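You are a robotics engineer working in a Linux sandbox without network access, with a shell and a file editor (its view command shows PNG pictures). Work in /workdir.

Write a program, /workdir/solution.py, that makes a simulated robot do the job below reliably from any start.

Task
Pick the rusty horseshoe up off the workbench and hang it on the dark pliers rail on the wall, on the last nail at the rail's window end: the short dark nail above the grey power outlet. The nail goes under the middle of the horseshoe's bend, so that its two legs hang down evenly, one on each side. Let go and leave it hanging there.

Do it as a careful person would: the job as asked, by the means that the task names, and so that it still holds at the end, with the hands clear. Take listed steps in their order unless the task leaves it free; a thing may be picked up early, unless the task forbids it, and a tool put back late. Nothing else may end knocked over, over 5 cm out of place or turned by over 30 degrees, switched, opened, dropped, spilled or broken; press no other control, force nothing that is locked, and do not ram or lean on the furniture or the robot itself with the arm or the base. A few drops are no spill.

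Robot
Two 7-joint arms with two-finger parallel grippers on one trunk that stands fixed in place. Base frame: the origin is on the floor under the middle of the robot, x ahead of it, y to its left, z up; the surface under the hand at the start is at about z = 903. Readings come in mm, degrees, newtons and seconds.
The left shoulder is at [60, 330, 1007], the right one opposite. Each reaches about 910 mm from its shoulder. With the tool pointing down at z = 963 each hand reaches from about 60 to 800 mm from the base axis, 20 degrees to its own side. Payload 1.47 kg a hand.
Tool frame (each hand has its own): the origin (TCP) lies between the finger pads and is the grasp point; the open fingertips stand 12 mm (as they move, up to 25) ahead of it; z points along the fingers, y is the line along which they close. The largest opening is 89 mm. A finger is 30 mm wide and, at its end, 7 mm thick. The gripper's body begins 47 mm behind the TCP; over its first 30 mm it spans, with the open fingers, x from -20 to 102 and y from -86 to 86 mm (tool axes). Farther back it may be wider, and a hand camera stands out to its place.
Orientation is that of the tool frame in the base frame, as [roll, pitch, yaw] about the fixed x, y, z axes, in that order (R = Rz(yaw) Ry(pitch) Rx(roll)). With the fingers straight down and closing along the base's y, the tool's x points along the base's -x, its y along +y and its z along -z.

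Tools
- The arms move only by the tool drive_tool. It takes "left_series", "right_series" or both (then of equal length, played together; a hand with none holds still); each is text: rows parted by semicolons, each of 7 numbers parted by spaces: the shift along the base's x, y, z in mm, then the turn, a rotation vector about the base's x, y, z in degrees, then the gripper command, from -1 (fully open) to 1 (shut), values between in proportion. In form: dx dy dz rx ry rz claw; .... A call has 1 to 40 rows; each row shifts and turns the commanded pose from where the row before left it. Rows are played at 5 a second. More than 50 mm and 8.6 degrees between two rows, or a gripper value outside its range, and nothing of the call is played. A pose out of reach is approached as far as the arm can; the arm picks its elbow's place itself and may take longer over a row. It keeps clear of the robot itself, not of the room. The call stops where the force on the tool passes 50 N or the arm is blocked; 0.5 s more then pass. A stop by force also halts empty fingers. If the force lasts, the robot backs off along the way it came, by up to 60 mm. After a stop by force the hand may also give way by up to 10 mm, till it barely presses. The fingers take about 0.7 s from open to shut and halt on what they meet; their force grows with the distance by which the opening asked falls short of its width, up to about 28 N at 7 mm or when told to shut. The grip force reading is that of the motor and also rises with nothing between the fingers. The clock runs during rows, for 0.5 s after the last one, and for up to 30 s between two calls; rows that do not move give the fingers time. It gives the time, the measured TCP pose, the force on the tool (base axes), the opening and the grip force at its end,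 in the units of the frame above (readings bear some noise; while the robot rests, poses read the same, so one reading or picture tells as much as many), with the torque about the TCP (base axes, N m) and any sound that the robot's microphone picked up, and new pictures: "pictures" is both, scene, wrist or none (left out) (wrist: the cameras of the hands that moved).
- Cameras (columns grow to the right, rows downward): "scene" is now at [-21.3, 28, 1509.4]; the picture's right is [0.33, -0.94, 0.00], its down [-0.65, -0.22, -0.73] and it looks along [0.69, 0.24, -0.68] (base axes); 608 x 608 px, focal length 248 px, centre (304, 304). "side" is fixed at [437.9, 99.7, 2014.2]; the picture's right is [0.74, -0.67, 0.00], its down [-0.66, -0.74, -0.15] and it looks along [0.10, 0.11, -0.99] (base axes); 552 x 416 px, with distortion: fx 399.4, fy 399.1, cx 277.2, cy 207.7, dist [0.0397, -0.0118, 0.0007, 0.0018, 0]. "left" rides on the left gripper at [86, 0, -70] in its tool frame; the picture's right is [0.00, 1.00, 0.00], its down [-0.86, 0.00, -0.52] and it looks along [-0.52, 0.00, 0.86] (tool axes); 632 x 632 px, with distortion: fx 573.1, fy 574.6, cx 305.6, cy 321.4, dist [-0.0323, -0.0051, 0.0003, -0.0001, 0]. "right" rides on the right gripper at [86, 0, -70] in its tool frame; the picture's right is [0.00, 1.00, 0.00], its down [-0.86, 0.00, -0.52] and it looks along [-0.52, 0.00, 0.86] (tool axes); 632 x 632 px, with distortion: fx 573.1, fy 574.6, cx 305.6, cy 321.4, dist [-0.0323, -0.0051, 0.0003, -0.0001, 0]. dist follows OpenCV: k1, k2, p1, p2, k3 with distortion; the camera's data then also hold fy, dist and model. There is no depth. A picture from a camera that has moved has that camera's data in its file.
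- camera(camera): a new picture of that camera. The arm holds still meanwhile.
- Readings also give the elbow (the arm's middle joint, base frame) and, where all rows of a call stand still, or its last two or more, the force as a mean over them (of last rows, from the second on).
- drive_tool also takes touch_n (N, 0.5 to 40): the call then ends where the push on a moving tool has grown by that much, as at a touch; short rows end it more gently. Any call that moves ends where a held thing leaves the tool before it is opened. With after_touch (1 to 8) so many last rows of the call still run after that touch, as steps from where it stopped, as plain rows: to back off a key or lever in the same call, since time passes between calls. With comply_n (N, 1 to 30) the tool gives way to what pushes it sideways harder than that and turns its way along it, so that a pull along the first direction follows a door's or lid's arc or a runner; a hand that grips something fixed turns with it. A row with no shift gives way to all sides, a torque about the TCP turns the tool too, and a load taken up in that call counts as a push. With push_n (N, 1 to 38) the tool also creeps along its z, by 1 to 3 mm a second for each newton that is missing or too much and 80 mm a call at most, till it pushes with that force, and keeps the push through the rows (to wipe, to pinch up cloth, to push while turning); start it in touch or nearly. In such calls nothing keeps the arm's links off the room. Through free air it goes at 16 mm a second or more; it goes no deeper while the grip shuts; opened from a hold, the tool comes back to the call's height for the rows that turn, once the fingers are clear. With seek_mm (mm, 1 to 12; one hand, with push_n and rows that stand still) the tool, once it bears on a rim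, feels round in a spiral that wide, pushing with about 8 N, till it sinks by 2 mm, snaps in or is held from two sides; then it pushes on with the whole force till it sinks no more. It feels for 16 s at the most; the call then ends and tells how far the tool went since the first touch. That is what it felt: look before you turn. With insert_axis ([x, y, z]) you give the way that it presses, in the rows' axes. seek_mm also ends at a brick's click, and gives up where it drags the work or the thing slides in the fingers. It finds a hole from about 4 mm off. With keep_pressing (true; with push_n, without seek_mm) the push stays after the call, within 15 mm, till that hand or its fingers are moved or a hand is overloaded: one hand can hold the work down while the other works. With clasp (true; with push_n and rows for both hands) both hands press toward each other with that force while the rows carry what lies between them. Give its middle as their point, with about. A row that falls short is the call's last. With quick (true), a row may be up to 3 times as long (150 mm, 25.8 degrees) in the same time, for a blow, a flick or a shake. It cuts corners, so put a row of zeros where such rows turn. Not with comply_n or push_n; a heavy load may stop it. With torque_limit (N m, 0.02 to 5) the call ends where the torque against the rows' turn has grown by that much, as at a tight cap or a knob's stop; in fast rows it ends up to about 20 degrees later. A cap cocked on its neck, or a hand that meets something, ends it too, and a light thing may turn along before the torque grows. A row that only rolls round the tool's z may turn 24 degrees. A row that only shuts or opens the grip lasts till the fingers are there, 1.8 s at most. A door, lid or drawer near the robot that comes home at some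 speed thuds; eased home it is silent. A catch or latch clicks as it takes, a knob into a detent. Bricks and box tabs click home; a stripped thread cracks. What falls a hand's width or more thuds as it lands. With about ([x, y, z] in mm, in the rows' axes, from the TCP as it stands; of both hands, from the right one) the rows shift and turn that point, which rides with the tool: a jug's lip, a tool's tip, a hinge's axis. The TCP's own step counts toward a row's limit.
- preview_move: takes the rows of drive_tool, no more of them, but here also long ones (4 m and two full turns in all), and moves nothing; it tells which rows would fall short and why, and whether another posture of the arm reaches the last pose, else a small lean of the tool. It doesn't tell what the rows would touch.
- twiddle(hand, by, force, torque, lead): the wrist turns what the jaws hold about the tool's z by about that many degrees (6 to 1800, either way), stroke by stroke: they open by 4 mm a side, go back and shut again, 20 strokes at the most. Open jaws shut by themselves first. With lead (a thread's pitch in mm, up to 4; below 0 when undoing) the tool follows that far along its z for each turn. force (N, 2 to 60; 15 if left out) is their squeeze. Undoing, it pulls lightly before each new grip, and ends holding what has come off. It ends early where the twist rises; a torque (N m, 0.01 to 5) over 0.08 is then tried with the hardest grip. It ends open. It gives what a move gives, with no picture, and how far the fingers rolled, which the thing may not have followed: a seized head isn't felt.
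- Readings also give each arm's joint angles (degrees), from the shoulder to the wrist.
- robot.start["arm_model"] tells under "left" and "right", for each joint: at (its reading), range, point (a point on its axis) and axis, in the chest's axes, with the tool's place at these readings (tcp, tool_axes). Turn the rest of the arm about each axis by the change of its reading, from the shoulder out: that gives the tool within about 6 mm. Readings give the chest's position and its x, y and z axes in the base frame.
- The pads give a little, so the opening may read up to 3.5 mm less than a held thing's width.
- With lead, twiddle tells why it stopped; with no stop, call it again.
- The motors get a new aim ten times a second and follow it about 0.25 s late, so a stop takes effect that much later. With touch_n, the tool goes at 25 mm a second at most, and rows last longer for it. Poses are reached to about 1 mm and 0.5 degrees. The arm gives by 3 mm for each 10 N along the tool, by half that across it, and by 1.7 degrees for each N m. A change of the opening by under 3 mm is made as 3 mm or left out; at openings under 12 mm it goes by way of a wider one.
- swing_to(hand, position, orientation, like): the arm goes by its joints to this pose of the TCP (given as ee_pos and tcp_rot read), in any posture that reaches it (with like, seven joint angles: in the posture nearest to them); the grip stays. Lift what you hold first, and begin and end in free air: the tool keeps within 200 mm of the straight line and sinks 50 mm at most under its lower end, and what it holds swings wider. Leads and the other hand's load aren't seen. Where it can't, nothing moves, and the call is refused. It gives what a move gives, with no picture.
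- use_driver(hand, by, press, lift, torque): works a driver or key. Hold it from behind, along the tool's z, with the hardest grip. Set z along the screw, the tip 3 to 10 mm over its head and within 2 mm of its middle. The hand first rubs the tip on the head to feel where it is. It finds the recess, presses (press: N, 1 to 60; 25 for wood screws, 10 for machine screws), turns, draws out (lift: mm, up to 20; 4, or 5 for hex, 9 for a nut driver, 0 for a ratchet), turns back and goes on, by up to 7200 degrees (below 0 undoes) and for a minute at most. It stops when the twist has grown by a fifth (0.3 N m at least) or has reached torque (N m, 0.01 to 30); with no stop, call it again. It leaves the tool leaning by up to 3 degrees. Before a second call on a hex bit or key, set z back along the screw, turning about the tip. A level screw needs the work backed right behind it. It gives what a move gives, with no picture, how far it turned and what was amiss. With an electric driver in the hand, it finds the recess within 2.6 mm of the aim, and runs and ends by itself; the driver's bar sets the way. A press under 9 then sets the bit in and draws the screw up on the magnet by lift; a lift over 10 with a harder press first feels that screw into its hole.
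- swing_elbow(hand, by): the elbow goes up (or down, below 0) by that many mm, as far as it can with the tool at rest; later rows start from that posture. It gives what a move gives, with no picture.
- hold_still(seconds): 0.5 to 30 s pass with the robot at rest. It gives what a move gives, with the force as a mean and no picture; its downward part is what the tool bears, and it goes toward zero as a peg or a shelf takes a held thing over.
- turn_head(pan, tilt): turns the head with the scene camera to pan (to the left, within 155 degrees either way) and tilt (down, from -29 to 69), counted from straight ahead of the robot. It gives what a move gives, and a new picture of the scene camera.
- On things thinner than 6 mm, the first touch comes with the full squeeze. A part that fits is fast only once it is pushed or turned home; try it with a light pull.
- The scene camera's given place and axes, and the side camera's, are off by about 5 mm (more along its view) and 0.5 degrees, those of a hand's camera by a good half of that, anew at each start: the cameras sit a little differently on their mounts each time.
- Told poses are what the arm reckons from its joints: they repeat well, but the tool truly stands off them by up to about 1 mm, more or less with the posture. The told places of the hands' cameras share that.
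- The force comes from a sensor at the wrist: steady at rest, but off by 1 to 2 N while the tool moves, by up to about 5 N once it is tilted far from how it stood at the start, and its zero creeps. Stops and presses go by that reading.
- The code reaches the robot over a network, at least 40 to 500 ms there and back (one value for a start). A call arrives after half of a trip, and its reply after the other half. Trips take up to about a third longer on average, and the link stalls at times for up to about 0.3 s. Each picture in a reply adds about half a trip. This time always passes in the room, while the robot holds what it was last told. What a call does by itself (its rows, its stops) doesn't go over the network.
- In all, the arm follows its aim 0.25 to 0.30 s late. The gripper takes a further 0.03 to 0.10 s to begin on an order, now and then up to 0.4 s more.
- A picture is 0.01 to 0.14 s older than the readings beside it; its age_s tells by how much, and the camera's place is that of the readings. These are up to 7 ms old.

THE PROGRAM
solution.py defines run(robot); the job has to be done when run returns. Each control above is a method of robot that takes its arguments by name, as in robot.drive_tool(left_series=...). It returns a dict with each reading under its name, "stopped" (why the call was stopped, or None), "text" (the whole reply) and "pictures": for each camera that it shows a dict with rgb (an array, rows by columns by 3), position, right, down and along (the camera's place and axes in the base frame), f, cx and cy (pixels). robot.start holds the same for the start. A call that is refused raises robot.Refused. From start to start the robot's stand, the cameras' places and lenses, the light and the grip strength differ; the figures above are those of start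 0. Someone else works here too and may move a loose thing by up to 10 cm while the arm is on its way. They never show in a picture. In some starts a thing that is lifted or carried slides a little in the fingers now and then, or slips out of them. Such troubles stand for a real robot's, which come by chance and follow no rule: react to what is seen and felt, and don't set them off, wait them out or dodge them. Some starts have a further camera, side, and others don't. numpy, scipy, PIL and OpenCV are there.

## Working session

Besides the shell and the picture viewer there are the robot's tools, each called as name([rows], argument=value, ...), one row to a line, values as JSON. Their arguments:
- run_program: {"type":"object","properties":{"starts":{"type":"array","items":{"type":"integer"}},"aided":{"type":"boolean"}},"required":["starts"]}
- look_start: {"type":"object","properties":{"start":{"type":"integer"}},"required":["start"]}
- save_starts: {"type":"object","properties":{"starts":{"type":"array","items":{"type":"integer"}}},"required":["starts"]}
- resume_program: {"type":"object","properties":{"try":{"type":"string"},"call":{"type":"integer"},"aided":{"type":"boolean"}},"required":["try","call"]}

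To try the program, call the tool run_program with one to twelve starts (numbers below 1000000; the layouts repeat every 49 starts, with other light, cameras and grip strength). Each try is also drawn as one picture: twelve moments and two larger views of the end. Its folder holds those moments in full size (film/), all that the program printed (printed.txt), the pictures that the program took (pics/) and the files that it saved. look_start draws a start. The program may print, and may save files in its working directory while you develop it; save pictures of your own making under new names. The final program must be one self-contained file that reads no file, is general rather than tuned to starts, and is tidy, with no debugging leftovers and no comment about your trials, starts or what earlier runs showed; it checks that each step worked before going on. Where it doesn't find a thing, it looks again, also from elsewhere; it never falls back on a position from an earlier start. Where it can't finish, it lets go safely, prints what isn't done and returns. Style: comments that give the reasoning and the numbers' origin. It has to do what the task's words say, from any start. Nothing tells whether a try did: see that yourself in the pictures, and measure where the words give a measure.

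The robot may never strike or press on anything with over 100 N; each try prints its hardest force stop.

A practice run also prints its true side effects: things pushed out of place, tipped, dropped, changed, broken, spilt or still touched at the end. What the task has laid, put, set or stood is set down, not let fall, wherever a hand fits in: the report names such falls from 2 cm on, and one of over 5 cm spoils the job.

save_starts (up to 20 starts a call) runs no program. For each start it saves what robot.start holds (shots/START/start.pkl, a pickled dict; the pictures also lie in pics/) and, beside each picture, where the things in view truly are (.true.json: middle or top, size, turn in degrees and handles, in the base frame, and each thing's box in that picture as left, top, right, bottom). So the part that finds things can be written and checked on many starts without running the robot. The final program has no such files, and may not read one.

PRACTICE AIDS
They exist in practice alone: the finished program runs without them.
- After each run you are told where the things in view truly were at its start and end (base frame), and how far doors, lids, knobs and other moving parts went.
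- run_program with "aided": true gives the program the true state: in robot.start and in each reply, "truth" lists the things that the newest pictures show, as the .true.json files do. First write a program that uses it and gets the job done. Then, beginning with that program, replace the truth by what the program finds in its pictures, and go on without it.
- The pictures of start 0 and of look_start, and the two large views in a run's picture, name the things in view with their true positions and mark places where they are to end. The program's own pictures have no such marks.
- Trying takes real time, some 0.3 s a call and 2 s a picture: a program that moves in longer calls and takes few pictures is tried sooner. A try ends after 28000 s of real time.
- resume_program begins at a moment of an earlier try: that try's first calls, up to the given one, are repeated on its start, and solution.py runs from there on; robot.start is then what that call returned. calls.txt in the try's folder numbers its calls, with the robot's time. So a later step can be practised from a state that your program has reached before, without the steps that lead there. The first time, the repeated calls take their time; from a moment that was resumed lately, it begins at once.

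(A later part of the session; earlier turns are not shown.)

View /workdir/dev/m.png

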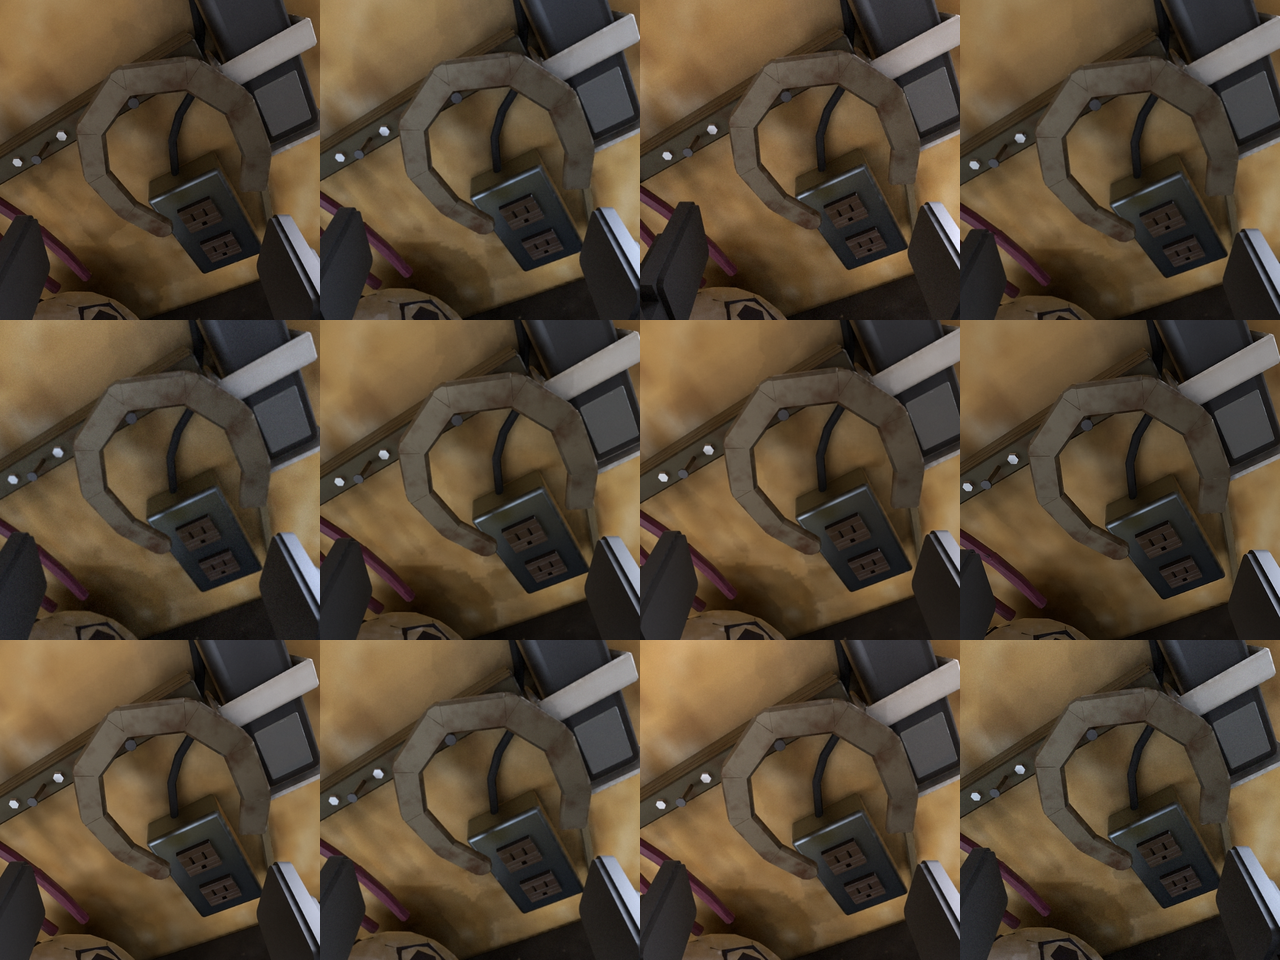

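run_program(starts=[490,491,492,493,494,495,496,497,498,499,500,501])

```text
start 490: the program ran to its end; ended at 109 s after 53 calls; force stops 0; side effects: none; picture: runs/036_start490/film.png
truly, at the start (base frame, mm): horseshoe middle [365.0, 199.0, 907.0], turned -90.0 degrees; pincers nail top [884.0, 250.0, 1215.0], turned -90.0 degrees; rivet box middle [344.0, 33.0, 922.0], turned -94.0 degrees; jar lid middle [558.0, -91.0, 999.0], turned -90.0 degrees; rubber glove middle [382.0, 400.0, 915.0]; flashlight button middle [534.0, 106.0, 953.0], slid to -0.0 (shut 0.0, open 3.0); flashlight middle [526.0, 72.0, 927.0], turned -104.0 degrees; jar middle [558.0, -91.0, 953.0], turned -90.0 degrees; jar lid middle [638.0, -16.0, 974.0], turned -90.0 degrees
truly, at the end (base frame, mm): horseshoe middle [880.0, 250.0, 1171.0], turned 0.0 degrees; pincers nail top [884.0, 250.0, 1215.0], turned -90.0 degrees; flashlight button middle [534.0, 106.0, 953.0], slid to -0.0 (shut 0.0, open 3.0); flashlight middle [526.0, 72.0, 927.0], turned -104.0 degrees; jar lid middle [638.0, -16.0, 974.0], turned -90.0 degrees; rubber glove middle [602.0, 429.0, 916.0]; work lamp middle [912.0, 165.0, 1209.0], turned -90.0 degrees; rubber glove middle [382.0, 400.0, 915.0]; combination pliers middle [889.0, 407.0, 1175.0], turned 77.0 degrees; jar middle [638.0, -16.0, 940.0], turned -90.0 degrees; jar lid middle [558.0, -91.0, 999.0], turned -90.0 degrees; purple pliers jaw middle [889.0, 427.0, 1170.0], turned to 0.0 degrees (shut 0.0, open 28.0); wooden dowel middle [688.0, 446.0, 909.0], turned -94.0 degrees; rivet box middle [344.0, 33.0, 922.0], turned -94.0 degrees; soccer ball middle [825.0, 461.0, 1001.0], turned -70.0 degrees; started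 nail middle [556.0, -350.0, 969.0], slid to 0.0 (shut 0.0, open 22.0)
truly, parts that move: flashlight button slides from 0 (shut) to 3 (open) mm: -0 at the start, -0 to -0 on the way, -0 at the end; started nail slides from 0 (shut) to 22 (open) mm: 0 at the start, 0 to 0 on the way, 0 at the end; purple pliers jaw turns from 0 (shut) to 28 (open) degrees: 0 at the start, 0 to 0 on the way, 0 at the end; third grey pliers jaw turns from 0 (shut) to 28 (open) degrees: 0 at the start, 0 to 0 on the way, 0 at the end; second red pliers jaw turns from 0 (shut) to 28 (open) degrees: 0.2 at the start, 0.2 to 0.2 on the way, 0.2 at the end
The horseshoe hangs evenly on the nail.

start 491: the program ran to its end; ended at 162 s after 97 calls; force stops 0; side effects: none; picture: runs/036_start491/film.png
truly, at the start (base frame, mm): horseshoe middle [365.0, 98.0, 907.0], turned -90.0 degrees; pincers nail top [884.0, 150.0, 1215.0], turned -90.0 degrees; rivet box middle [344.0, -67.0, 922.0], turned -94.0 degrees; rubber glove middle [382.0, 300.0, 915.0]; jar lid middle [558.0, -191.0, 999.0], turned -90.0 degrees; flashlight button middle [534.0, 5.0, 953.0], slid to -0.0 (shut 0.0, open 3.0); flashlight middle [526.0, -28.0, 927.0], turned -104.0 degrees; jar middle [558.0, -191.0, 953.0], turned -90.0 degrees
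truly, at the end (base frame, mm): horseshoe middle [878.0, 150.0, 1171.0], turned 22.0 degrees; pincers nail top [884.0, 150.0, 1215.0], turned -90.0 degrees; flashlight button middle [534.0, 5.0, 953.0], slid to -0.0 (shut 0.0, open 3.0); flashlight middle [526.0, -28.0, 927.0], turned -104.0 degrees; rubber glove middle [602.0, 329.0, 916.0]; rubber glove middle [382.0, 300.0, 915.0]; wooden dowel middle [688.0, 346.0, 909.0], turned -94.0 degrees; combination pliers middle [890.0, 307.0, 1175.0], turned 77.0 degrees; jar lid middle [638.0, -116.0, 974.0], turned -90.0 degrees; purple pliers jaw middle [890.0, 327.0, 1170.0], turned to 0.0 degrees (shut 0.0, open 28.0); work lamp middle [912.0, 65.0, 1209.0], turned -90.0 degrees; jar lid middle [558.0, -191.0, 999.0], turned -90.0 degrees; soccer ball middle [825.0, 361.0, 1001.0], turned -70.0 degrees; jar middle [638.0, -116.0, 940.0], turned -90.0 degrees; rivet box middle [344.0, -67.0, 922.0], turned -94.0 degrees; slip-joint pliers middle [890.0, 392.0, 1173.0], turned 77.0 degrees
truly, parts that move: flashlight button slides from 0 (shut) to 3 (open) mm: -0 at the start, -0 to -0 on the way, -0 at the end; started nail slides from 0 (shut) to 22 (open) mm: 0 at the start, 0 to 0 on the way, 0 at the end; purple pliers jaw turns from 0 (shut) to 28 (open) degrees: 0 at the start, 0 to 0 on the way, 0 at the end; third grey pliers jaw turns from 0 (shut) to 28 (open) degrees: 0 at the start, 0 to 0 on the way, 0 at the end
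Setback: stopped in row 4 (left hand): the held thing left the tool; the commanded pose is now the measured one.
Setback: stopped in row 5 (left hand): the held thing left the tool; the commanded pose is now the measured one.
The horseshoe hangs evenly on the nail.

start 492: the program ran to its end; ended at 396 s after 219 calls; force stops 1, the hardest at 50 N; side effects: none; picture: runs/036_start492/film.png
truly, at the start (base frame, mm): horseshoe middle [365.0, 148.0, 907.0], turned -90.0 degrees; pincers nail top [884.0, 200.0, 1215.0], turned -90.0 degrees; jar lid middle [558.0, -141.0, 999.0], turned -90.0 degrees; rivet box middle [344.0, -17.0, 922.0], turned -94.0 degrees; flashlight button middle [534.0, 55.0, 953.0], slid to -0.0 (shut 0.0, open 3.0); flashlight middle [526.0, 22.0, 927.0], turned -104.0 degrees; jar middle [558.0, -141.0, 953.0], turned -90.0 degrees; jar lid middle [638.0, -66.0, 974.0], turned -90.0 degrees; jar middle [638.0, -66.0, 940.0], turned -90.0 degrees; rubber glove middle [382.0, 350.0, 915.0]
truly, at the end (base frame, mm): horseshoe middle [879.0, 200.0, 1171.0], turned 43.0 degrees; pincers nail top [884.0, 200.0, 1215.0], turned -90.0 degrees; flashlight button middle [534.0, 55.0, 953.0], slid to -0.0 (shut 0.0, open 3.0); flashlight middle [526.0, 22.0, 927.0], turned -104.0 degrees; rubber glove middle [602.0, 379.0, 916.0]; rubber glove middle [382.0, 350.0, 915.0]; jar lid middle [638.0, -66.0, 974.0], turned -90.0 degrees; combination pliers middle [890.0, 357.0, 1175.0], turned 77.0 degrees; work lamp middle [912.0, 115.0, 1209.0], turned -90.0 degrees; wooden dowel middle [688.0, 396.0, 909.0], turned -94.0 degrees; purple pliers jaw middle [890.0, 377.0, 1170.0], turned to 0.0 degrees (shut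 0.0, open 28.0); jar middle [638.0, -66.0, 940.0], turned -90.0 degrees; jar lid middle [558.0, -141.0, 999.0], turned -90.0 degrees; soccer ball middle [825.0, 411.0, 1001.0], turned -70.0 degrees; rivet box middle [344.0, -17.0, 922.0], turned -94.0 degrees; slip-joint pliers middle [890.0, 442.0, 1173.0], turned 77.0 degrees
truly, parts that move: flashlight button slides from 0 (shut) to 3 (open) mm: -0 at the start, -0 to -0 on the way, -0 at the end; started nail slides from 0 (shut) to 22 (open) mm: 0 at the start, 0 to 0 on the way, 0 at the end; purple pliers jaw turns from 0 (shut) to 28 (open) degrees: 0 at the start, 0 to 0 on the way, 0 at the end; third grey pliers jaw turns from 0 (shut) to 28 (open) degrees: 0 at the start, 0 to 0 on the way, 0 at the end; second red pliers jaw turns from 0 (shut) to 28 (open) degrees: 0.2 at the start, 0.2 to 0.2 on the way, 0.2 at the end
Setback: the shoe has slid too far in the fingers to be carried.
Setback: the shoe has slid too far in the fingers to be carried.
Setback: the shoe has slid too far in the fingers to be carried.
Setback: stopped in row 14 (left hand): the held thing left the tool; the commanded pose is now the measured one.
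Setback: the shoe has slid too far in the fingers to be carried.
Setback: the shoe has slid too far in the fingers to be carried.
Setback: stopped in row 5 (left hand): the held thing left the tool; the commanded pose is now the measured one.
The horseshoe hangs evenly on the nail.

start 493: the program ran to its end; ended at 105 s after 52 calls; force stops 0; side effects: none; picture: runs/036_start493/film.png
truly, at the start (base frame, mm): horseshoe middle [365.0, 198.0, 907.0], turned -90.0 degrees; pincers nail top [884.0, 250.0, 1215.0], turned -90.0 degrees; jar lid middle [558.0, -91.0, 999.0], turned -90.0 degrees; rivet box middle [344.0, 33.0, 922.0], turned -94.0 degrees; jar middle [558.0, -91.0, 953.0], turned -90.0 degrees; flashlight button middle [534.0, 105.0, 953.0], slid to -0.0 (shut 0.0, open 3.0); jar lid middle [638.0, -16.0, 974.0], turned -90.0 degrees; flashlight middle [526.0, 72.0, 927.0], turned -104.0 degrees; jar middle [638.0, -16.0, 940.0], turned -90.0 degrees
truly, at the end (base frame, mm): horseshoe middle [879.0, 250.0, 1171.0], turned 85.0 degrees; pincers nail top [884.0, 250.0, 1215.0], turned -90.0 degrees; flashlight middle [526.0, 72.0, 927.0], turned -104.0 degrees; jar lid middle [638.0, -16.0, 974.0], turned -90.0 degrees; rubber glove middle [602.0, 429.0, 916.0]; work lamp middle [912.0, 165.0, 1209.0], turned -90.0 degrees; rubber glove middle [382.0, 400.0, 915.0]; combination pliers middle [890.0, 407.0, 1175.0], turned 77.0 degrees; jar middle [638.0, -16.0, 940.0], turned -90.0 degrees; jar lid middle [558.0, -91.0, 999.0], turned -90.0 degrees; purple pliers jaw middle [890.0, 427.0, 1170.0], turned to 0.0 degrees (shut 0.0, open 28.0); wooden dowel middle [688.0, 446.0, 909.0], turned -94.0 degrees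; rivet box middle [344.0, 33.0, 922.0], turned -94.0 degrees; soccer ball middle [825.0, 461.0, 1001.0], turned -70.0 degrees; started nail middle [556.0, -350.0, 969.0], slid to 0.0 (shut 0.0, open 22.0); jar middle [558.0, -91.0, 953.0], turned -90.0 degrees
truly, parts that move: flashlight button slides from 0 (shut) to 3 (open) mm: -0 at the start, -0 to -0 on the way, -0 at the end; purple pliers jaw turns from 0 (shut) to 28 (open) degrees: 0 at the start, 0 to 0 on the way, 0 at the end; third grey pliers jaw turns from 0 (shut) to 28 (open) degrees: 0 at the start, 0 to 0 on the way, 0 at the end; second red pliers jaw turns from 0 (shut) to 28 (open) degrees: 0.2 at the start, 0.2 to 0.2 on the way, 0.2 at the end; started nail slides from 0 (shut) to 22 (open) mm: 0 at the start, 0 to 0 on the way, 0 at the end
The horseshoe hangs evenly on the nail.

start 494: the program ran to its end; ended at 91 s after 53 calls; force stops 0; side effects: none; picture: runs/036_start494/film.png
truly, at the start (base frame, mm): horseshoe middle [365.0, 98.0, 907.0], turned -90.0 degrees; pincers nail top [884.0, 150.0, 1215.0], turned -90.0 degrees; jar lid middle [558.0, -191.0, 999.0], turned -90.0 degrees; rivet box middle [344.0, -67.0, 922.0], turned -94.0 degrees; flashlight button middle [534.0, 5.0, 953.0], slid to -0.0 (shut 0.0, open 3.0); flashlight middle [526.0, -28.0, 927.0], turned -104.0 degrees; rubber glove middle [382.0, 300.0, 915.0]; jar lid middle [638.0, -116.0, 974.0], turned -90.0 degrees; jar middle [558.0, -191.0, 953.0], turned -90.0 degrees; jar middle [638.0, -116.0, 940.0], turned -90.0 degrees
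truly, at the end (base frame, mm): horseshoe middle [881.0, 150.0, 1171.0], turned -25.0 degrees; pincers nail top [884.0, 150.0, 1215.0], turned -90.0 degrees; flashlight button middle [534.0, 5.0, 953.0], slid to -0.0 (shut 0.0, open 3.0); flashlight middle [526.0, -28.0, 927.0], turned -104.0 degrees; rubber glove middle [602.0, 329.0, 916.0]; rubber glove middle [382.0, 300.0, 915.0]; combination pliers middle [890.0, 307.0, 1175.0], turned 77.0 degrees; wooden dowel middle [688.0, 346.0, 909.0], turned -94.0 degrees; jar lid middle [638.0, -116.0, 974.0], turned -90.0 degrees; purple pliers jaw middle [890.0, 327.0, 1170.0], turned to 0.0 degrees (shut 0.0, open 28.0); work lamp middle [912.0, 65.0, 1209.0], turned -90.0 degrees; jar lid middle [558.0, -191.0, 999.0], turned -90.0 degrees; soccer ball middle [825.0, 361.0, 1001.0], turned -70.0 degrees; jar middle [638.0, -116.0, 940.0], turned -90.0 degrees; slip-joint pliers middle [890.0, 392.0, 1173.0], turned 77.0 degrees; rivet box middle [344.0, -67.0, 922.0], turned -94.0 degrees
truly, parts that move: flashlight button slides from 0 (shut) to 3 (open) mm: -0 at the start, -0 to -0 on the way, -0 at the end; purple pliers jaw turns from 0 (shut) to 28 (open) degrees: 0 at the start, 0 to 0 on the way, 0 at the end; third grey pliers jaw turns from 0 (shut) to 28 (open) degrees: 0 at the start, 0 to 0 on the way, 0 at the end; second red pliers jaw turns from 0 (shut) to 28 (open) degrees: 0.2 at the start, 0.2 to 0.2 on the way, 0.2 at the end
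The horseshoe hangs evenly on the nail.

start 495: the program ran to its end; ended at 98 s after 53 calls; force stops 0; side effects: none; picture: runs/036_start495/film.png
truly, at the start (base frame, mm): horseshoe middle [365.0, 148.0, 907.0], turned -90.0 degrees; pincers nail top [884.0, 200.0, 1215.0], turned -90.0 degrees; rivet box middle [344.0, -17.0, 922.0], turned -94.0 degrees; jar lid middle [558.0, -141.0, 999.0], turned -90.0 degrees; rubber glove middle [382.0, 350.0, 915.0]; flashlight button middle [534.0, 55.0, 953.0], slid to -0.0 (shut 0.0, open 3.0); flashlight middle [526.0, 22.0, 927.0], turned -104.0 degrees; jar middle [558.0, -141.0, 953.0], turned -90.0 degrees; jar lid middle [638.0, -66.0, 974.0], turned -90.0 degrees
truly, at the end (base frame, mm): horseshoe middle [879.0, 200.0, 1171.0], turned 133.0 degrees; pincers nail top [884.0, 200.0, 1215.0], turned -90.0 degrees; flashlight middle [526.0, 22.0, 927.0], turned -104.0 degrees; rubber glove middle [602.0, 379.0, 916.0]; rubber glove middle [382.0, 350.0, 915.0]; jar lid middle [638.0, -66.0, 974.0], turned -90.0 degrees; combination pliers middle [890.0, 357.0, 1175.0], turned 77.0 degrees; work lamp middle [912.0, 115.0, 1209.0], turned -90.0 degrees; wooden dowel middle [688.0, 396.0, 909.0], turned -94.0 degrees; purple pliers jaw middle [890.0, 377.0, 1170.0], turned to 0.0 degrees (shut 0.0, open 28.0); jar middle [638.0, -66.0, 940.0], turned -90.0 degrees; jar lid middle [558.0, -141.0, 999.0], turned -90.0 degrees; soccer ball middle [825.0, 411.0, 1001.0], turned -70.0 degrees; rivet box middle [344.0, -17.0, 922.0], turned -94.0 degrees; slip-joint pliers middle [890.0, 442.0, 1173.0], turned 77.0 degrees; started nail middle [556.0, -400.0, 969.0], slid to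 0.0 (shut 0.0, open 22.0)
truly, parts that move: flashlight button slides from 0 (shut) to 3 (open) mm: -0 at the start, -0 to -0 on the way, -0 at the end; purple pliers jaw turns from 0 (shut) to 28 (open) degrees: 0 at the start, 0 to 0 on the way, 0 at the end; third grey pliers jaw turns from 0 (shut) to 28 (open) degrees: 0 at the start, 0 to 0 on the way, 0 at the end; second red pliers jaw turns from 0 (shut) to 28 (open) degrees: 0.2 at the start, 0.2 to 0.2 on the way, 0.2 at the end; started nail slides from 0 (shut) to 22 (open) mm: 0 at the start, 0 to 0 on the way, 0 at the end
The horseshoe hangs evenly on the nail.

start 496: the program ran to its end; ended at 572 s after 327 calls; force stops 0; side effects: none; picture: runs/036_start496/film.png
truly, at the start (base frame, mm): horseshoe middle [365.0, 198.0, 907.0], turned -90.0 degrees; pincers nail top [884.0, 250.0, 1215.0], turned -90.0 degrees; rivet box middle [344.0, 33.0, 922.0], turned -94.0 degrees; jar lid middle [558.0, -91.0, 999.0], turned -90.0 degrees; rubber glove middle [382.0, 400.0, 915.0]; flashlight button middle [534.0, 105.0, 953.0], slid to -0.0 (shut 0.0, open 3.0); flashlight middle [526.0, 72.0, 927.0], turned -104.0 degrees; jar middle [558.0, -91.0, 953.0], turned -90.0 degrees; jar lid middle [638.0, -16.0, 974.0], turned -90.0 degrees
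truly, at the end (base frame, mm): horseshoe middle [880.0, 250.0, 1171.0], turned -81.0 degrees; pincers nail top [884.0, 250.0, 1215.0], turned -90.0 degrees; flashlight middle [530.0, 71.0, 928.0], turned -106.0 degrees; jar lid middle [638.0, -16.0, 974.0], turned -90.0 degrees; rubber glove middle [602.0, 429.0, 916.0]; work lamp middle [912.0, 165.0, 1209.0], turned -90.0 degrees; rubber glove middle [384.0, 398.0, 915.0]; combination pliers middle [890.0, 407.0, 1175.0], turned 77.0 degrees; jar middle [638.0, -16.0, 940.0], turned -90.0 degrees; jar lid middle [558.0, -91.0, 999.0], turned -90.0 degrees; purple pliers jaw middle [890.0, 427.0, 1170.0], turned to 0.0 degrees (shut 0.0, open 28.0); wooden dowel middle [688.0, 446.0, 909.0], turned -94.0 degrees; rivet box middle [343.0, 33.0, 922.0], turned -94.0 degrees; soccer ball middle [825.0, 461.0, 1001.0], turned -70.0 degrees; started nail middle [556.0, -350.0, 969.0], slid to 0.0 (shut 0.0, open 22.0); jar middle [558.0, -91.0, 953.0], turned -90.0 degrees
truly, parts that move: flashlight button slides from 0 (shut) to 3 (open) mm: -0 at the start, -0 to -0 on the way, -0 at the end; started nail slides from 0 (shut) to 22 (open) mm: 0 at the start, 0 to 0 on the way, 0 at the end; purple pliers jaw turns from 0 (shut) to 28 (open) degrees: 0 at the start, 0 to 0 on the way, 0 at the end; third grey pliers jaw turns from 0 (shut) to 28 (open) degrees: 0 at the start, 0 to 0 on the way, 0 at the end; second red pliers jaw turns from 0 (shut) to 28 (open) degrees: 0.2 at the start, 0.2 to 0.2 on the way, 0.2 at the end
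Setback: the shoe wasn't felt and seen to rest on the nail.
Setback: stopped in row 10 (left hand): the held thing left the tool; the commanded pose is now the measured one.
Setback: stopped in row 5 (left hand): the held thing left the tool; the commanded pose is now the measured one.
Setback: stopped in row 5 (left hand): the held thing left the tool; the commanded pose is now the measured one.
Setback: stopped in row 13 (left hand): the held thing left the tool; the commanded pose is now the measured one.
Setback: stopped in row 7 (left hand): the held thing left the tool; the commanded pose is now the measured one.
Setback: stopped in row 6 (left hand): the held thing left the tool; the commanded pose is now the measured one.
Setback: stopped in row 12 (left hand): the held thing left the tool; the commanded pose is now the measured one.
Setback: stopped in row 4 (left hand): the held thing left the tool; the commanded pose is now the measured one.
The horseshoe hangs evenly on the nail.

start 497: the program ran to its end; ended at 107 s after 53 calls; force stops 0; side effects: none; picture: runs/036_start497/film.png
truly, at the start (base frame, mm): horseshoe middle [365.0, 98.0, 907.0], turned -90.0 degrees; pincers nail top [884.0, 150.0, 1215.0], turned -90.0 degrees; rivet box middle [344.0, -67.0, 922.0], turned -94.0 degrees; jar lid middle [558.0, -191.0, 999.0], turned -90.0 degrees; flashlight button middle [534.0, 5.0, 953.0], slid to -0.0 (shut 0.0, open 3.0); flashlight middle [526.0, -28.0, 927.0], turned -104.0 degrees; rubber glove middle [382.0, 300.0, 915.0]; jar middle [558.0, -191.0, 953.0], turned -90.0 degrees
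truly, at the end (base frame, mm): horseshoe middle [878.0, 150.0, 1171.0], turned 3.0 degrees; pincers nail top [884.0, 150.0, 1215.0], turned -90.0 degrees; flashlight button middle [534.0, 5.0, 953.0], slid to -0.0 (shut 0.0, open 3.0); flashlight middle [526.0, -28.0, 927.0], turned -104.0 degrees; rubber glove middle [602.0, 329.0, 916.0]; rubber glove middle [382.0, 300.0, 915.0]; combination pliers middle [890.0, 307.0, 1175.0], turned 77.0 degrees; wooden dowel middle [688.0, 346.0, 909.0], turned -94.0 degrees; jar lid middle [638.0, -116.0, 974.0], turned -90.0 degrees; purple pliers jaw middle [890.0, 327.0, 1170.0], turned to 0.0 degrees (shut 0.0, open 28.0); work lamp middle [912.0, 65.0, 1209.0], turned -90.0 degrees; jar lid middle [558.0, -191.0, 999.0], turned -90.0 degrees; soccer ball middle [825.0, 361.0, 1001.0], turned -70.0 degrees; jar middle [638.0, -116.0, 940.0], turned -90.0 degrees; slip-joint pliers middle [890.0, 392.0, 1173.0], turned 77.0 degrees; rivet box middle [344.0, -67.0, 922.0], turned -94.0 degrees
truly, parts that move: flashlight button slides from 0 (shut) to 3 (open) mm: -0 at the start, -0 to -0 on the way, -0 at the end; purple pliers jaw turns from 0 (shut) to 28 (open) degrees: 0 at the start, 0 to 0 on the way, 0 at the end; third grey pliers jaw turns from 0 (shut) to 28 (open) degrees: 0 at the start, 0 to 0 on the way, 0 at the end; second red pliers jaw turns from 0 (shut) to 28 (open) degrees: 0.2 at the start, 0.2 to 0.2 on the way, 0.2 at the end
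The horseshoe hangs evenly on the nail.

start 498: the program ran to its end; ended at 94 s after 53 calls; force stops 0; side effects: none; picture: runs/036_start498/film.png
truly, at the start (base frame, mm): horseshoe middle [365.0, 148.0, 907.0], turned -90.0 degrees; pincers nail top [884.0, 200.0, 1215.0], turned -90.0 degrees; jar lid middle [558.0, -141.0, 999.0], turned -90.0 degrees; rivet box middle [344.0, -17.0, 922.0], turned -94.0 degrees; flashlight button middle [534.0, 55.0, 953.0], slid to -0.0 (shut 0.0, open 3.0); flashlight middle [526.0, 22.0, 927.0], turned -104.0 degrees; jar middle [558.0, -141.0, 953.0], turned -90.0 degrees; jar lid middle [638.0, -66.0, 974.0], turned -90.0 degrees; jar middle [638.0, -66.0, 940.0], turned -90.0 degrees; rubber glove middle [382.0, 350.0, 915.0]
truly, at the end (base frame, mm): horseshoe middle [882.0, 200.0, 1171.0], turned 116.0 degrees; pincers nail top [884.0, 200.0, 1215.0], turned -90.0 degrees; flashlight middle [526.0, 22.0, 927.0], turned -104.0 degrees; rubber glove middle [602.0, 379.0, 916.0]; rubber glove middle [382.0, 350.0, 915.0]; jar lid middle [638.0, -66.0, 974.0], turned -90.0 degrees; work lamp middle [912.0, 115.0, 1209.0], turned -90.0 degrees; combination pliers middle [890.0, 357.0, 1175.0], turned 77.0 degrees; wooden dowel middle [688.0, 396.0, 909.0], turned -94.0 degrees; purple pliers jaw middle [890.0, 377.0, 1170.0], turned to 0.0 degrees (shut 0.0, open 28.0); jar middle [638.0, -66.0, 940.0], turned -90.0 degrees; jar lid middle [558.0, -141.0, 999.0], turned -90.0 degrees; soccer ball middle [825.0, 411.0, 1001.0], turned -70.0 degrees; rivet box middle [344.0, -17.0, 922.0], turned -94.0 degrees; slip-joint pliers middle [890.0, 442.0, 1173.0], turned 77.0 degrees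; started nail middle [556.0, -400.0, 969.0], slid to 0.0 (shut 0.0, open 22.0)
truly, parts that move: flashlight button slides from 0 (shut) to 3 (open) mm: -0 at the start, -0 to -0 on the way, -0 at the end; purple pliers jaw turns from 0 (shut) to 28 (open) degrees: 0 at the start, 0 to 0 on the way, 0 at the end; third grey pliers jaw turns from 0 (shut) to 28 (open) degrees: 0 at the start, 0 to 0 on the way, 0 at the end; second red pliers jaw turns from 0 (shut) to 28 (open) degrees: 0.2 at the start, 0.2 to 0.2 on the way, 0.2 at the end; started nail slides from 0 (shut) to 22 (open) mm: 0 at the start, 0 to 0 on the way, 0 at the end
The horseshoe hangs evenly on the nail.

start 499: the program ran to its end; ended at 87 s after 52 calls; force stops 0; side effects: none; picture: runs/036_start499/film.png
truly, at the start (base frame, mm): horseshoe middle [365.0, 198.0, 907.0], turned -90.0 degrees; pincers nail top [884.0, 250.0, 1215.0], turned -90.0 degrees; jar lid middle [558.0, -91.0, 999.0], turned -90.0 degrees; rivet box middle [344.0, 33.0, 922.0], turned -94.0 degrees; jar middle [558.0, -91.0, 953.0], turned -90.0 degrees; flashlight button middle [534.0, 105.0, 953.0], slid to -0.0 (shut 0.0, open 3.0); jar lid middle [638.0, -16.0, 974.0], turned -90.0 degrees; flashlight middle [526.0, 72.0, 927.0], turned -104.0 degrees; rubber glove middle [382.0, 400.0, 915.0]; jar middle [638.0, -16.0, 940.0], turned -90.0 degrees
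truly, at the end (base frame, mm): horseshoe middle [881.0, 250.0, 1171.0], turned -50.0 degrees; pincers nail top [884.0, 250.0, 1215.0], turned -90.0 degrees; flashlight button middle [534.0, 105.0, 953.0], slid to -0.0 (shut 0.0, open 3.0); flashlight middle [526.0, 72.0, 927.0], turned -104.0 degrees; jar lid middle [638.0, -16.0, 974.0], turned -90.0 degrees; rubber glove middle [602.0, 429.0, 916.0]; work lamp middle [912.0, 165.0, 1209.0], turned -90.0 degrees; rubber glove middle [382.0, 400.0, 915.0]; combination pliers middle [890.0, 407.0, 1175.0], turned 77.0 degrees; jar middle [638.0, -16.0, 940.0], turned -90.0 degrees; jar lid middle [558.0, -91.0, 999.0], turned -90.0 degrees; purple pliers jaw middle [890.0, 427.0, 1170.0], turned to 0.0 degrees (shut 0.0, open 28.0); wooden dowel middle [688.0, 446.0, 909.0], turned -94.0 degrees; rivet box middle [344.0, 33.0, 922.0], turned -94.0 degrees; soccer ball middle [825.0, 461.0, 1001.0], turned -70.0 degrees; started nail middle [556.0, -350.0, 969.0], slid to 0.0 (shut 0.0, open 22.0)
truly, parts that move: flashlight button slides from 0 (shut) to 3 (open) mm: -0 at the start, -0 to -0 on the way, -0 at the end; purple pliers jaw turns from 0 (shut) to 28 (open) degrees: 0 at the start, 0 to 0 on the way, 0 at the end; third grey pliers jaw turns from 0 (shut) to 28 (open) degrees: 0 at the start, 0 to 0 on the way, 0 at the end; second red pliers jaw turns from 0 (shut) to 28 (open) degrees: 0.2 at the start, 0.2 to 0.2 on the way, 0.2 at the end; started nail slides from 0 (shut) to 22 (open) mm: 0 at the start, 0 to 0 on the way, 0 at the end
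The horseshoe hangs evenly on the nail.

start 500: the program ran to its end; ended at 690 s after 362 calls; force stops 0; side effects: none; picture: runs/036_start500/film.png
truly, at the start (base frame, mm): horseshoe middle [365.0, 98.0, 907.0], turned -90.0 degrees; pincers nail top [884.0, 150.0, 1215.0], turned -90.0 degrees; rivet box middle [344.0, -67.0, 922.0], turned -94.0 degrees; jar lid middle [558.0, -191.0, 999.0], turned -90.0 degrees; flashlight button middle [534.0, 5.0, 953.0], slid to -0.0 (shut 0.0, open 3.0); flashlight middle [526.0, -28.0, 927.0], turned -104.0 degrees; rubber glove middle [382.0, 300.0, 915.0]; jar middle [558.0, -191.0, 953.0], turned -90.0 degrees
truly, at the end (base frame, mm): horseshoe middle [880.0, 150.0, 1171.0], turned -170.0 degrees; pincers nail top [884.0, 150.0, 1215.0], turned -90.0 degrees; flashlight button middle [534.0, 5.0, 953.0], slid to -0.0 (shut 0.0, open 3.0); flashlight middle [526.0, -28.0, 927.0], turned -104.0 degrees; rubber glove middle [602.0, 329.0, 916.0]; rubber glove middle [382.0, 300.0, 915.0]; combination pliers middle [890.0, 307.0, 1175.0], turned 77.0 degrees; wooden dowel middle [688.0, 346.0, 909.0], turned -94.0 degrees; jar lid middle [638.0, -116.0, 974.0], turned -90.0 degrees; purple pliers jaw middle [890.0, 327.0, 1170.0], turned to 0.0 degrees (shut 0.0, open 28.0); work lamp middle [912.0, 65.0, 1209.0], turned -90.0 degrees; jar lid middle [558.0, -191.0, 999.0], turned -90.0 degrees; soccer ball middle [825.0, 361.0, 1001.0], turned -70.0 degrees; jar middle [638.0, -116.0, 940.0], turned -90.0 degrees; slip-joint pliers middle [890.0, 392.0, 1173.0], turned 77.0 degrees; rivet box middle [342.0, -67.0, 922.0], turned -95.0 degrees
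truly, parts that move: flashlight button slides from 0 (shut) to 3 (open) mm: -0 at the start, -0 to -0 on the way, -0 at the end; purple pliers jaw turns from 0 (shut) to 28 (open) degrees: 0 at the start, 0 to 0 on the way, 0 at the end; third grey pliers jaw turns from 0 (shut) to 28 (open) degrees: 0 at the start, 0 to 0 on the way, 0 at the end; second red pliers jaw turns from 0 (shut) to 28 (open) degrees: 0.2 at the start, 0.2 to 0.2 on the way, 0.2 at the end
Setback: stopped in row 6 (left hand): the held thing left the tool; the commanded pose is now the measured one.
Setback: stopped in row 5 (left hand): the held thing left the tool; the commanded pose is now the measured one.
Setback: stopped in row 4 (left hand): the held thing left the tool; the commanded pose is now the measured one.
Setback: stopped in row 11 (left hand): the held thing left the tool; the commanded pose is now the measured one.
Setback: stopped in row 6 (left hand): the held thing left the tool; the commanded pose is now the measured one.
Setback: the shoe has slid too far in the fingers to be carried.
Setback: the shoe has slid too far in the fingers to be carried.
Setback: stopped in row 5 (left hand): the held thing left the tool; the commanded pose is now the measured one.
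Setback: the shoe has slid too far in the fingers to be carried.
Setback: the shoe has slid too far in the fingers to be carried.
Setback: the shoe wasn't felt and seen to rest on the nail.
The horseshoe hangs evenly on the nail.

start 501: the program ran to its end; ended at 305 s after 159 calls; force stops 0; side effects: none; picture: runs/036_start501/film.png
truly, at the start (base frame, mm): horseshoe middle [365.0, 148.0, 907.0], turned -90.0 degrees; pincers nail top [884.0, 200.0, 1215.0], turned -90.0 degrees; jar lid middle [558.0, -141.0, 999.0], turned -90.0 degrees; rivet box middle [344.0, -17.0, 922.0], turned -94.0 degrees; flashlight button middle [534.0, 55.0, 953.0], slid to -0.0 (shut 0.0, open 3.0); flashlight middle [526.0, 22.0, 927.0], turned -104.0 degrees; jar middle [558.0, -141.0, 953.0], turned -90.0 degrees; jar lid middle [638.0, -66.0, 974.0], turned -90.0 degrees; jar middle [638.0, -66.0, 940.0], turned -90.0 degrees
truly, at the end (base frame, mm): horseshoe middle [880.0, 199.0, 1171.0], turned 153.0 degrees; pincers nail top [884.0, 200.0, 1215.0], turned -90.0 degrees; flashlight button middle [556.0, 49.0, 952.0], slid to -0.0 (shut 0.0, open 3.0); flashlight middle [537.0, 19.0, 928.0], turned -106.0 degrees; rubber glove middle [602.0, 379.0, 916.0]; rubber glove middle [383.0, 348.0, 915.0]; jar lid middle [638.0, -66.0, 974.0], turned -90.0 degrees; combination pliers middle [890.0, 357.0, 1175.0], turned 77.0 degrees; work lamp middle [912.0, 115.0, 1209.0], turned -90.0 degrees; wooden dowel middle [688.0, 396.0, 909.0], turned -94.0 degrees; purple pliers jaw middle [890.0, 377.0, 1170.0], turned to 0.0 degrees (shut 0.0, open 28.0); jar middle [638.0, -66.0, 940.0], turned -90.0 degrees; jar lid middle [558.0,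 -141.0, 999.0], turned -90.0 degrees; soccer ball middle [825.0, 411.0, 1001.0], turned -70.0 degrees; rivet box middle [344.0, -17.0, 922.0], turned -94.0 degrees; slip-joint pliers middle [890.0, 442.0, 1173.0], turned 77.0 degrees
truly, parts that move: flashlight button slides from 0 (shut) to 3 (open) mm: -0 at the start, -0 to -0 on the way, -0 at the end; started nail slides from 0 (shut) to 22 (open) mm: 0 at the start, 0 to 0 on the way, 0 at the end; purple pliers jaw turns from 0 (shut) to 28 (open) degrees: 0 at the start, 0 to 0 on the way, 0 at the end; third grey pliers jaw turns from 0 (shut) to 28 (open) degrees: 0 at the start, 0 to 0 on the way, 0 at the end; second red pliers jaw turns from 0 (shut) to 28 (open) degrees: 0.2 at the start, 0.2 to 0.2 on the way, 0.2 at the end
Setback: the shoe wasn't felt and seen to rest on the nail.
Setback: stopped in row 9 (left hand): the held thing left the tool; the commanded pose is now the measured one.
Setback: stopped in row 5 (left hand): the held thing left the tool; the commanded pose is now the measured one.
The horseshoe hangs evenly on the nail.
```

```bash
cd /workdir && head -c 600 runs/036_start492/calls.txt; echo; grep -n -i -E "stop|force" runs/036_start492/calls.txt | cut -c1-260 | head -20; wc runs/036_start492/calls.txt
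```

```text
1 2.5 s drive_tool
2 6.7 s drive_tool
3 8.7 s swing_to
4 8.9 s camera
5 10.7 s drive_tool
6 10.9 s camera
7 14.3 s drive_tool
8 17.4 s swing_to
9 19.3 s drive_tool
10 19.5 s camera
11 21.2 s drive_tool
12 21.4 s camera
13 23.2 s drive_tool
14 23.4 s camera
15 25.8 s drive_tool
16 29.6 s drive_tool
17 29.8 s camera
18 33.5 s drive_tool
19 33.7 s camera
20 35.4 s drive_tool
21 35.6 s camera
22 37.2 s drive_tool
23 37.5 s camera
24 41.0 s preview_move
25 43.9 s drive_tool
26 44.1 s camera
27 46.1 s drive_tool
28 47.6 s drive_tool
29 47.8 s camera
30 52.2 s drive_tool
31 54.0 s drive_tool
32 54.2 
 219  876 4629 runs/036_start492/calls.txt
```

```bash
cd /workdir && cp solution.py dev/solution_24of24.py && cat src/p*.py dev/trace.py > solution.py && cat dev/log.py
```

```text
import json,sys,numpy as np
from scipy.spatial.transform import Rotation as R
np.set_printoptions(precision=1,suppress=True,linewidth=220)
p=np.zeros(3); M=np.eye(3)
L=json.load(open(f'/workdir/runs/{sys.argv[1]}/log.json')); a=int(sys.argv[2]) if len(sys.argv)>2 else 0; b=int(sys.argv[3]) if len(sys.argv)>3 else 9999
for e in L:
    if not a<=e['n']<=b or e['call']=='preview_move': continue
    if e['p'] is not None: p=np.array(e['p']); M=R.from_euler('xyz',e['rot'],degrees=True).as_matrix()
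    if e['call']=='camera':
        h=e['h']
        if h: print(e['n'],'   see',np.array(h['centre']),'in tool',(np.array(h['centre'])-p)@M,'tilt',h.get('tilt'),'yaw',h.get('yaw'))
    else: print(e['n'],e['where'],e['t'],p,'el %.1f'%np.degrees(np.arcsin(M[2,2])),'F',e['F'],'op',e['op'],(e['stopped'] or '')[:60])
```

run_program(starts=[492,501], aided=true)

```text
start 492: the program ran to its end; ended at 116 s after 62 calls; force stops 0; side effects: none; picture: runs/037_start492/film.png
truly, at the start (base frame, mm): horseshoe middle [365.0, 148.0, 907.0], turned -90.0 degrees; pincers nail top [884.0, 200.0, 1215.0], turned -90.0 degrees; jar lid middle [558.0, -141.0, 999.0], turned -90.0 degrees; rivet box middle [344.0, -17.0, 922.0], turned -94.0 degrees; flashlight button middle [534.0, 55.0, 953.0], slid to -0.0 (shut 0.0, open 3.0); flashlight middle [526.0, 22.0, 927.0], turned -104.0 degrees; jar middle [558.0, -141.0, 953.0], turned -90.0 degrees; jar lid middle [638.0, -66.0, 974.0], turned -90.0 degrees; jar middle [638.0, -66.0, 940.0], turned -90.0 degrees; rubber glove middle [382.0, 350.0, 915.0]
truly, at the end (base frame, mm): horseshoe middle [882.0, 200.0, 1171.0], turned 8.0 degrees; pincers nail top [884.0, 200.0, 1215.0], turned -90.0 degrees; flashlight button middle [534.0, 55.0, 953.0], slid to -0.0 (shut 0.0, open 3.0); flashlight middle [526.0, 22.0, 927.0], turned -104.0 degrees; rubber glove middle [602.0, 379.0, 916.0]; rubber glove middle [382.0, 350.0, 915.0]; jar lid middle [638.0, -66.0, 974.0], turned -90.0 degrees; combination pliers middle [890.0, 357.0, 1175.0], turned 77.0 degrees; work lamp middle [912.0, 115.0, 1209.0], turned -90.0 degrees; wooden dowel middle [688.0, 396.0, 909.0], turned -94.0 degrees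; purple pliers jaw middle [890.0, 377.0, 1170.0], turned to 0.0 degrees (shut 0.0, open 28.0); jar middle [638.0, -66.0, 940.0], turned -90.0 degrees; jar lid middle [558.0, -141.0, 999.0], turned -90.0 degrees; soccer ball middle [825.0, 411.0, 1001.0], turned -70.0 degrees; rivet box middle [344.0, -17.0, 922.0], turned -94.0 degrees; slip-joint pliers middle [890.0, 442.0, 1173.0], turned 77.0 degrees
truly, parts that move: flashlight button slides from 0 (shut) to 3 (open) mm: -0 at the start, -0 to -0 on the way, -0 at the end; started nail slides from 0 (shut) to 22 (open) mm: 0 at the start, 0 to 0 on the way, 0 at the end; purple pliers jaw turns from 0 (shut) to 28 (open) degrees: 0 at the start, 0 to 0 on the way, 0 at the end; third grey pliers jaw turns from 0 (shut) to 28 (open) degrees: 0 at the start, 0 to 0 on the way, 0 at the end; second red pliers jaw turns from 0 (shut) to 28 (open) degrees: 0.2 at the start, 0.2 to 0.2 on the way, 0.2 at the end
   [15] nail [ 872.1  200.9 1214.4] q [ 29.  -0. -10. 133.  27. -46. -50.]
   [23] shoe at [364.5 147.3 907.6] yaw -90 tilt 0 grip hang
   [34] hold ok op 19.9 d -1.7 t 3  err [ 1.7 -1.  -1. ]
   [36] hold ok op 19.9 d -3.1 t 3  err [ 0.7 -0.1 -0.1]
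   [39] hold ok op 19.9 d -2.0 t 2 [0.6 1.1 2.5] err [ 2.7 -0.1 -1. ]
   [41] hold ok op 19.9 d -3.1 t 3 [-1.2 12.7 -0.4] err [1.1 0.  0.7]
   [44] hold ok op 19.9 d -2.1 t 2 [-0.7  1.4  2.1] err [ 1.9 -0.2 -0.8]
   [46] hold ok op 19.9 d -2.0 t 2 [-1.9 13.3  0.9] err [ 1.8 -0.5 -0.9]
   [49] hold ok op 19.9 d -2.0 t 2 [-0.1  1.4 -0.4] err [ 1.8 -0.  -0.4]
   [59] hangs [ 0.7  0.4 -8.8] 0.0
The horseshoe hangs evenly on the nail.

start 501: the program ran to its end; ended at 133 s after 74 calls; force stops 0; side effects: none; picture: runs/037_start501/film.png
truly, at the start (base frame, mm): horseshoe middle [365.0, 148.0, 907.0], turned -90.0 degrees; pincers nail top [884.0, 200.0, 1215.0], turned -90.0 degrees; jar lid middle [558.0, -141.0, 999.0], turned -90.0 degrees; rivet box middle [344.0, -17.0, 922.0], turned -94.0 degrees; flashlight button middle [534.0, 55.0, 953.0], slid to -0.0 (shut 0.0, open 3.0); flashlight middle [526.0, 22.0, 927.0], turned -104.0 degrees; jar middle [558.0, -141.0, 953.0], turned -90.0 degrees; jar lid middle [638.0, -66.0, 974.0], turned -90.0 degrees; jar middle [638.0, -66.0, 940.0], turned -90.0 degrees
truly, at the end (base frame, mm): horseshoe middle [880.0, 200.0, 1171.0], turned 16.0 degrees; pincers nail top [884.0, 200.0, 1215.0], turned -90.0 degrees; flashlight button middle [534.0, 55.0, 953.0], slid to -0.0 (shut 0.0, open 3.0); flashlight middle [526.0, 22.0, 927.0], turned -104.0 degrees; rubber glove middle [602.0, 379.0, 916.0]; rubber glove middle [382.0, 350.0, 915.0]; jar lid middle [638.0, -66.0, 974.0], turned -90.0 degrees; combination pliers middle [890.0, 357.0, 1175.0], turned 77.0 degrees; work lamp middle [912.0, 115.0, 1209.0], turned -90.0 degrees; wooden dowel middle [688.0, 396.0, 909.0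], turned -94.0 degrees; purple pliers jaw middle [890.0, 377.0, 1170.0], turned to 0.0 degrees (shut 0.0, open 28.0); jar middle [638.0, -66.0, 940.0], turned -90.0 degrees; jar lid middle [558.0, -141.0, 999.0], turned -90.0 degrees; soccer ball middle [825.0, 411.0, 1001.0], turned -70.0 degrees; rivet box middle [344.0, -17.0, 922.0], turned -94.0 degrees; slip-joint pliers middle [890.0, 442.0, 1173.0], turned 77.0 degrees
truly, parts that move: flashlight button slides from 0 (shut) to 3 (open) mm: -0 at the start, -0 to -0 on the way, -0 at the end; started nail slides from 0 (shut) to 22 (open) mm: 0 at the start, 0 to 0 on the way, 0 at the end; purple pliers jaw turns from 0 (shut) to 28 (open) degrees: 0 at the start, 0 to 0 on the way, 0 at the end; third grey pliers jaw turns from 0 (shut) to 28 (open) degrees: 0 at the start, 0 to 0 on the way, 0 at the end; second red pliers jaw turns from 0 (shut) to 28 (open) degrees: 0.2 at the start, 0.2 to 0.2 on the way, 0.2 at the end
   [15] nail [ 872.4  200.7 1214. ] q [ 28.  -0.  -9. 132.  28. -46. -50.]
   [23] shoe at [365.1 148.1 907.4] yaw -90 tilt 1 grip hang
Setback: stopped in row 4 (left hand): the held thing left the tool; the commanded pose is now the measured one.
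   [45] shoe at [363.4 150.1 907.8] yaw -91 tilt 1 grip hang
   [56] hold ok op 20.2 d 0.2 t 0  err [ 0.8 -0.3 -0.2]
   [58] hold ok op 20.2 d 0.2 t 0  err [ 1.  -0.3 -0.4]
   [61] hold ok op 20.2 d 0.1 t 0 [ 0.7  0.4 -0. ] err [0.4 0.  0.7]
   [71] hangs [ 0.5  0.8 -7.4] -0.1
The horseshoe hangs evenly on the nail.
```

```bash
cd /workdir && python3 - <<'EOF'
L=[l.split() for l in open('runs/036_start492/calls.txt')]
t=0;out=[]
for n,tt,_,c in L:
    out.append(f"{n}:{c[0]}{float(tt)-t:.1f}"); t=float(tt)
print(' '.join(out[29:]))
EOF
ls runs/036_start492/pics/*_left.png | xargs -n1 basename | cut -c1-3 | tr '\n' ' '
```

```text
30:d4.4 31:d1.8 32:c0.2 33:d3.9 34:c0.2 35:d3.2 36:d1.3 37:p0.2 38:d4.1 39:d2.4 40:d1.5 41:d2.8 42:d1.7 43:d1.7 44:d1.8 45:d3.1 46:c0.2 47:d3.7 48:c0.2 49:d1.6 50:c0.2 51:d1.7 52:c0.2 53:p3.1 54:d3.3 55:c0.2 56:d1.9 57:d1.6 58:c0.2 59:d4.4 60:d1.5 61:c0.2 62:d3.9 63:c0.3 64:d3.2 65:d1.4 66:p0.2 67:d3.7 68:d1.8 69:d1.6 70:d2.7 71:d1.9 72:d1.8 73:d1.7 74:d3.2 75:c0.2 76:d3.2 77:c0.2 78:d1.7 79:c0.2 80:d1.6 81:c0.2 82:p2.8 83:d3.4 84:c0.2 85:d1.9 86:d1.5 87:c0.3 88:d4.3 89:d1.8 90:c0.2 91:d3.9 92:c0.3 93:d3.0 94:d1.3 95:p0.3 96:d3.3 97:d1.4 98:d1.9 99:d2.2 100:d1.9 101:d3.2 102:c0.2 103:d3.3 104:c0.2 105:d1.6 106:c0.2 107:d1.7 108:c0.2 109:p3.2 110:d3.3 111:c0.2 112:d2.0 113:d1.5 114:c0.2 115:d4.5 116:d2.0 117:c0.2 118:d3.9 119:c0.2 120:d3.1 121:d1.4 122:p0.2 123:d3.8 124:d2.5 125:d1.8 126:d2.7 127:d1.8 128:d1.9 129:d1.8 130:d3.1 131:c0.2 132:d3.7 133:c0.2 134:d1.7 135:c0.2 136:d1.6 137:c0.3 138:p3.0 139:d3.3 140:c0.2 141:d1.9 142:d1.6 143:c0.2 144:d4.4 145:d1.6 146:c0.2 147:d4.4 148:c0.2 149:d3.2 150:d1.4 151:p0.2 152:d3.8 153:d2.9 154:d1.6 155:d2.7 156:d2.0 157:d1.9 158:d1.8 159:d3.1 160:c0.2 161:d3.4 162:c0.2 163:d1.7 164:c0.2 165:d1.7 166:c0.2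 167:p2.7 168:d3.4 169:c0.2 170:d1.9 171:d1.5 172:c0.2 173:d4.4 174:d1.8 175:c0.2 176:d2.1 177:d1.4 178:d1.7 179:d2.0 180:d1.9 181:d3.2 182:c0.2 183:d3.5 184:c0.2 185:d1.6 186:c0.2 187:d1.7 188:c0.2 189:p3.0 190:d3.1 191:c0.2 192:d1.9 193:d1.6 194:c0.2 195:d4.4 196:d1.7 197:c0.2 198:d4.0 199:c0.2 200:d6.4 201:c0.2 202:d5.6 203:d2.4 204:c0.2 205:d4.0 206:d3.0 207:d1.7 208:d2.4 209:d1.7 210:d2.4 211:s2.5 212:s2.0 213:d2.0 214:c0.2 215:d1.6 216:c0.3 217:d3.3 218:d2.4 219:d1.3
000 005 007 012 015 017 021 024 026 028 032 036 040 043 058 061 063 065 069 073 077 080 094 097 099 101 105 109 113 115 127 129 132 134 137 141 144 147 161 163 165 167 171 174 177 180 193 195 197 200 203 206 210 217 219 222 224 227 230 234 236 238 242 253 255 
```

```bash
cd /workdir && cat > solution.py <<'EOF'
def run(robot):
    s = robot.start
    print(s.get('stopped'), s['left_ee_pos'], s['left_tcp_rot'], s['left_wrist_force'], s['left_opening'])
EOF
```

```text
(no output)
```

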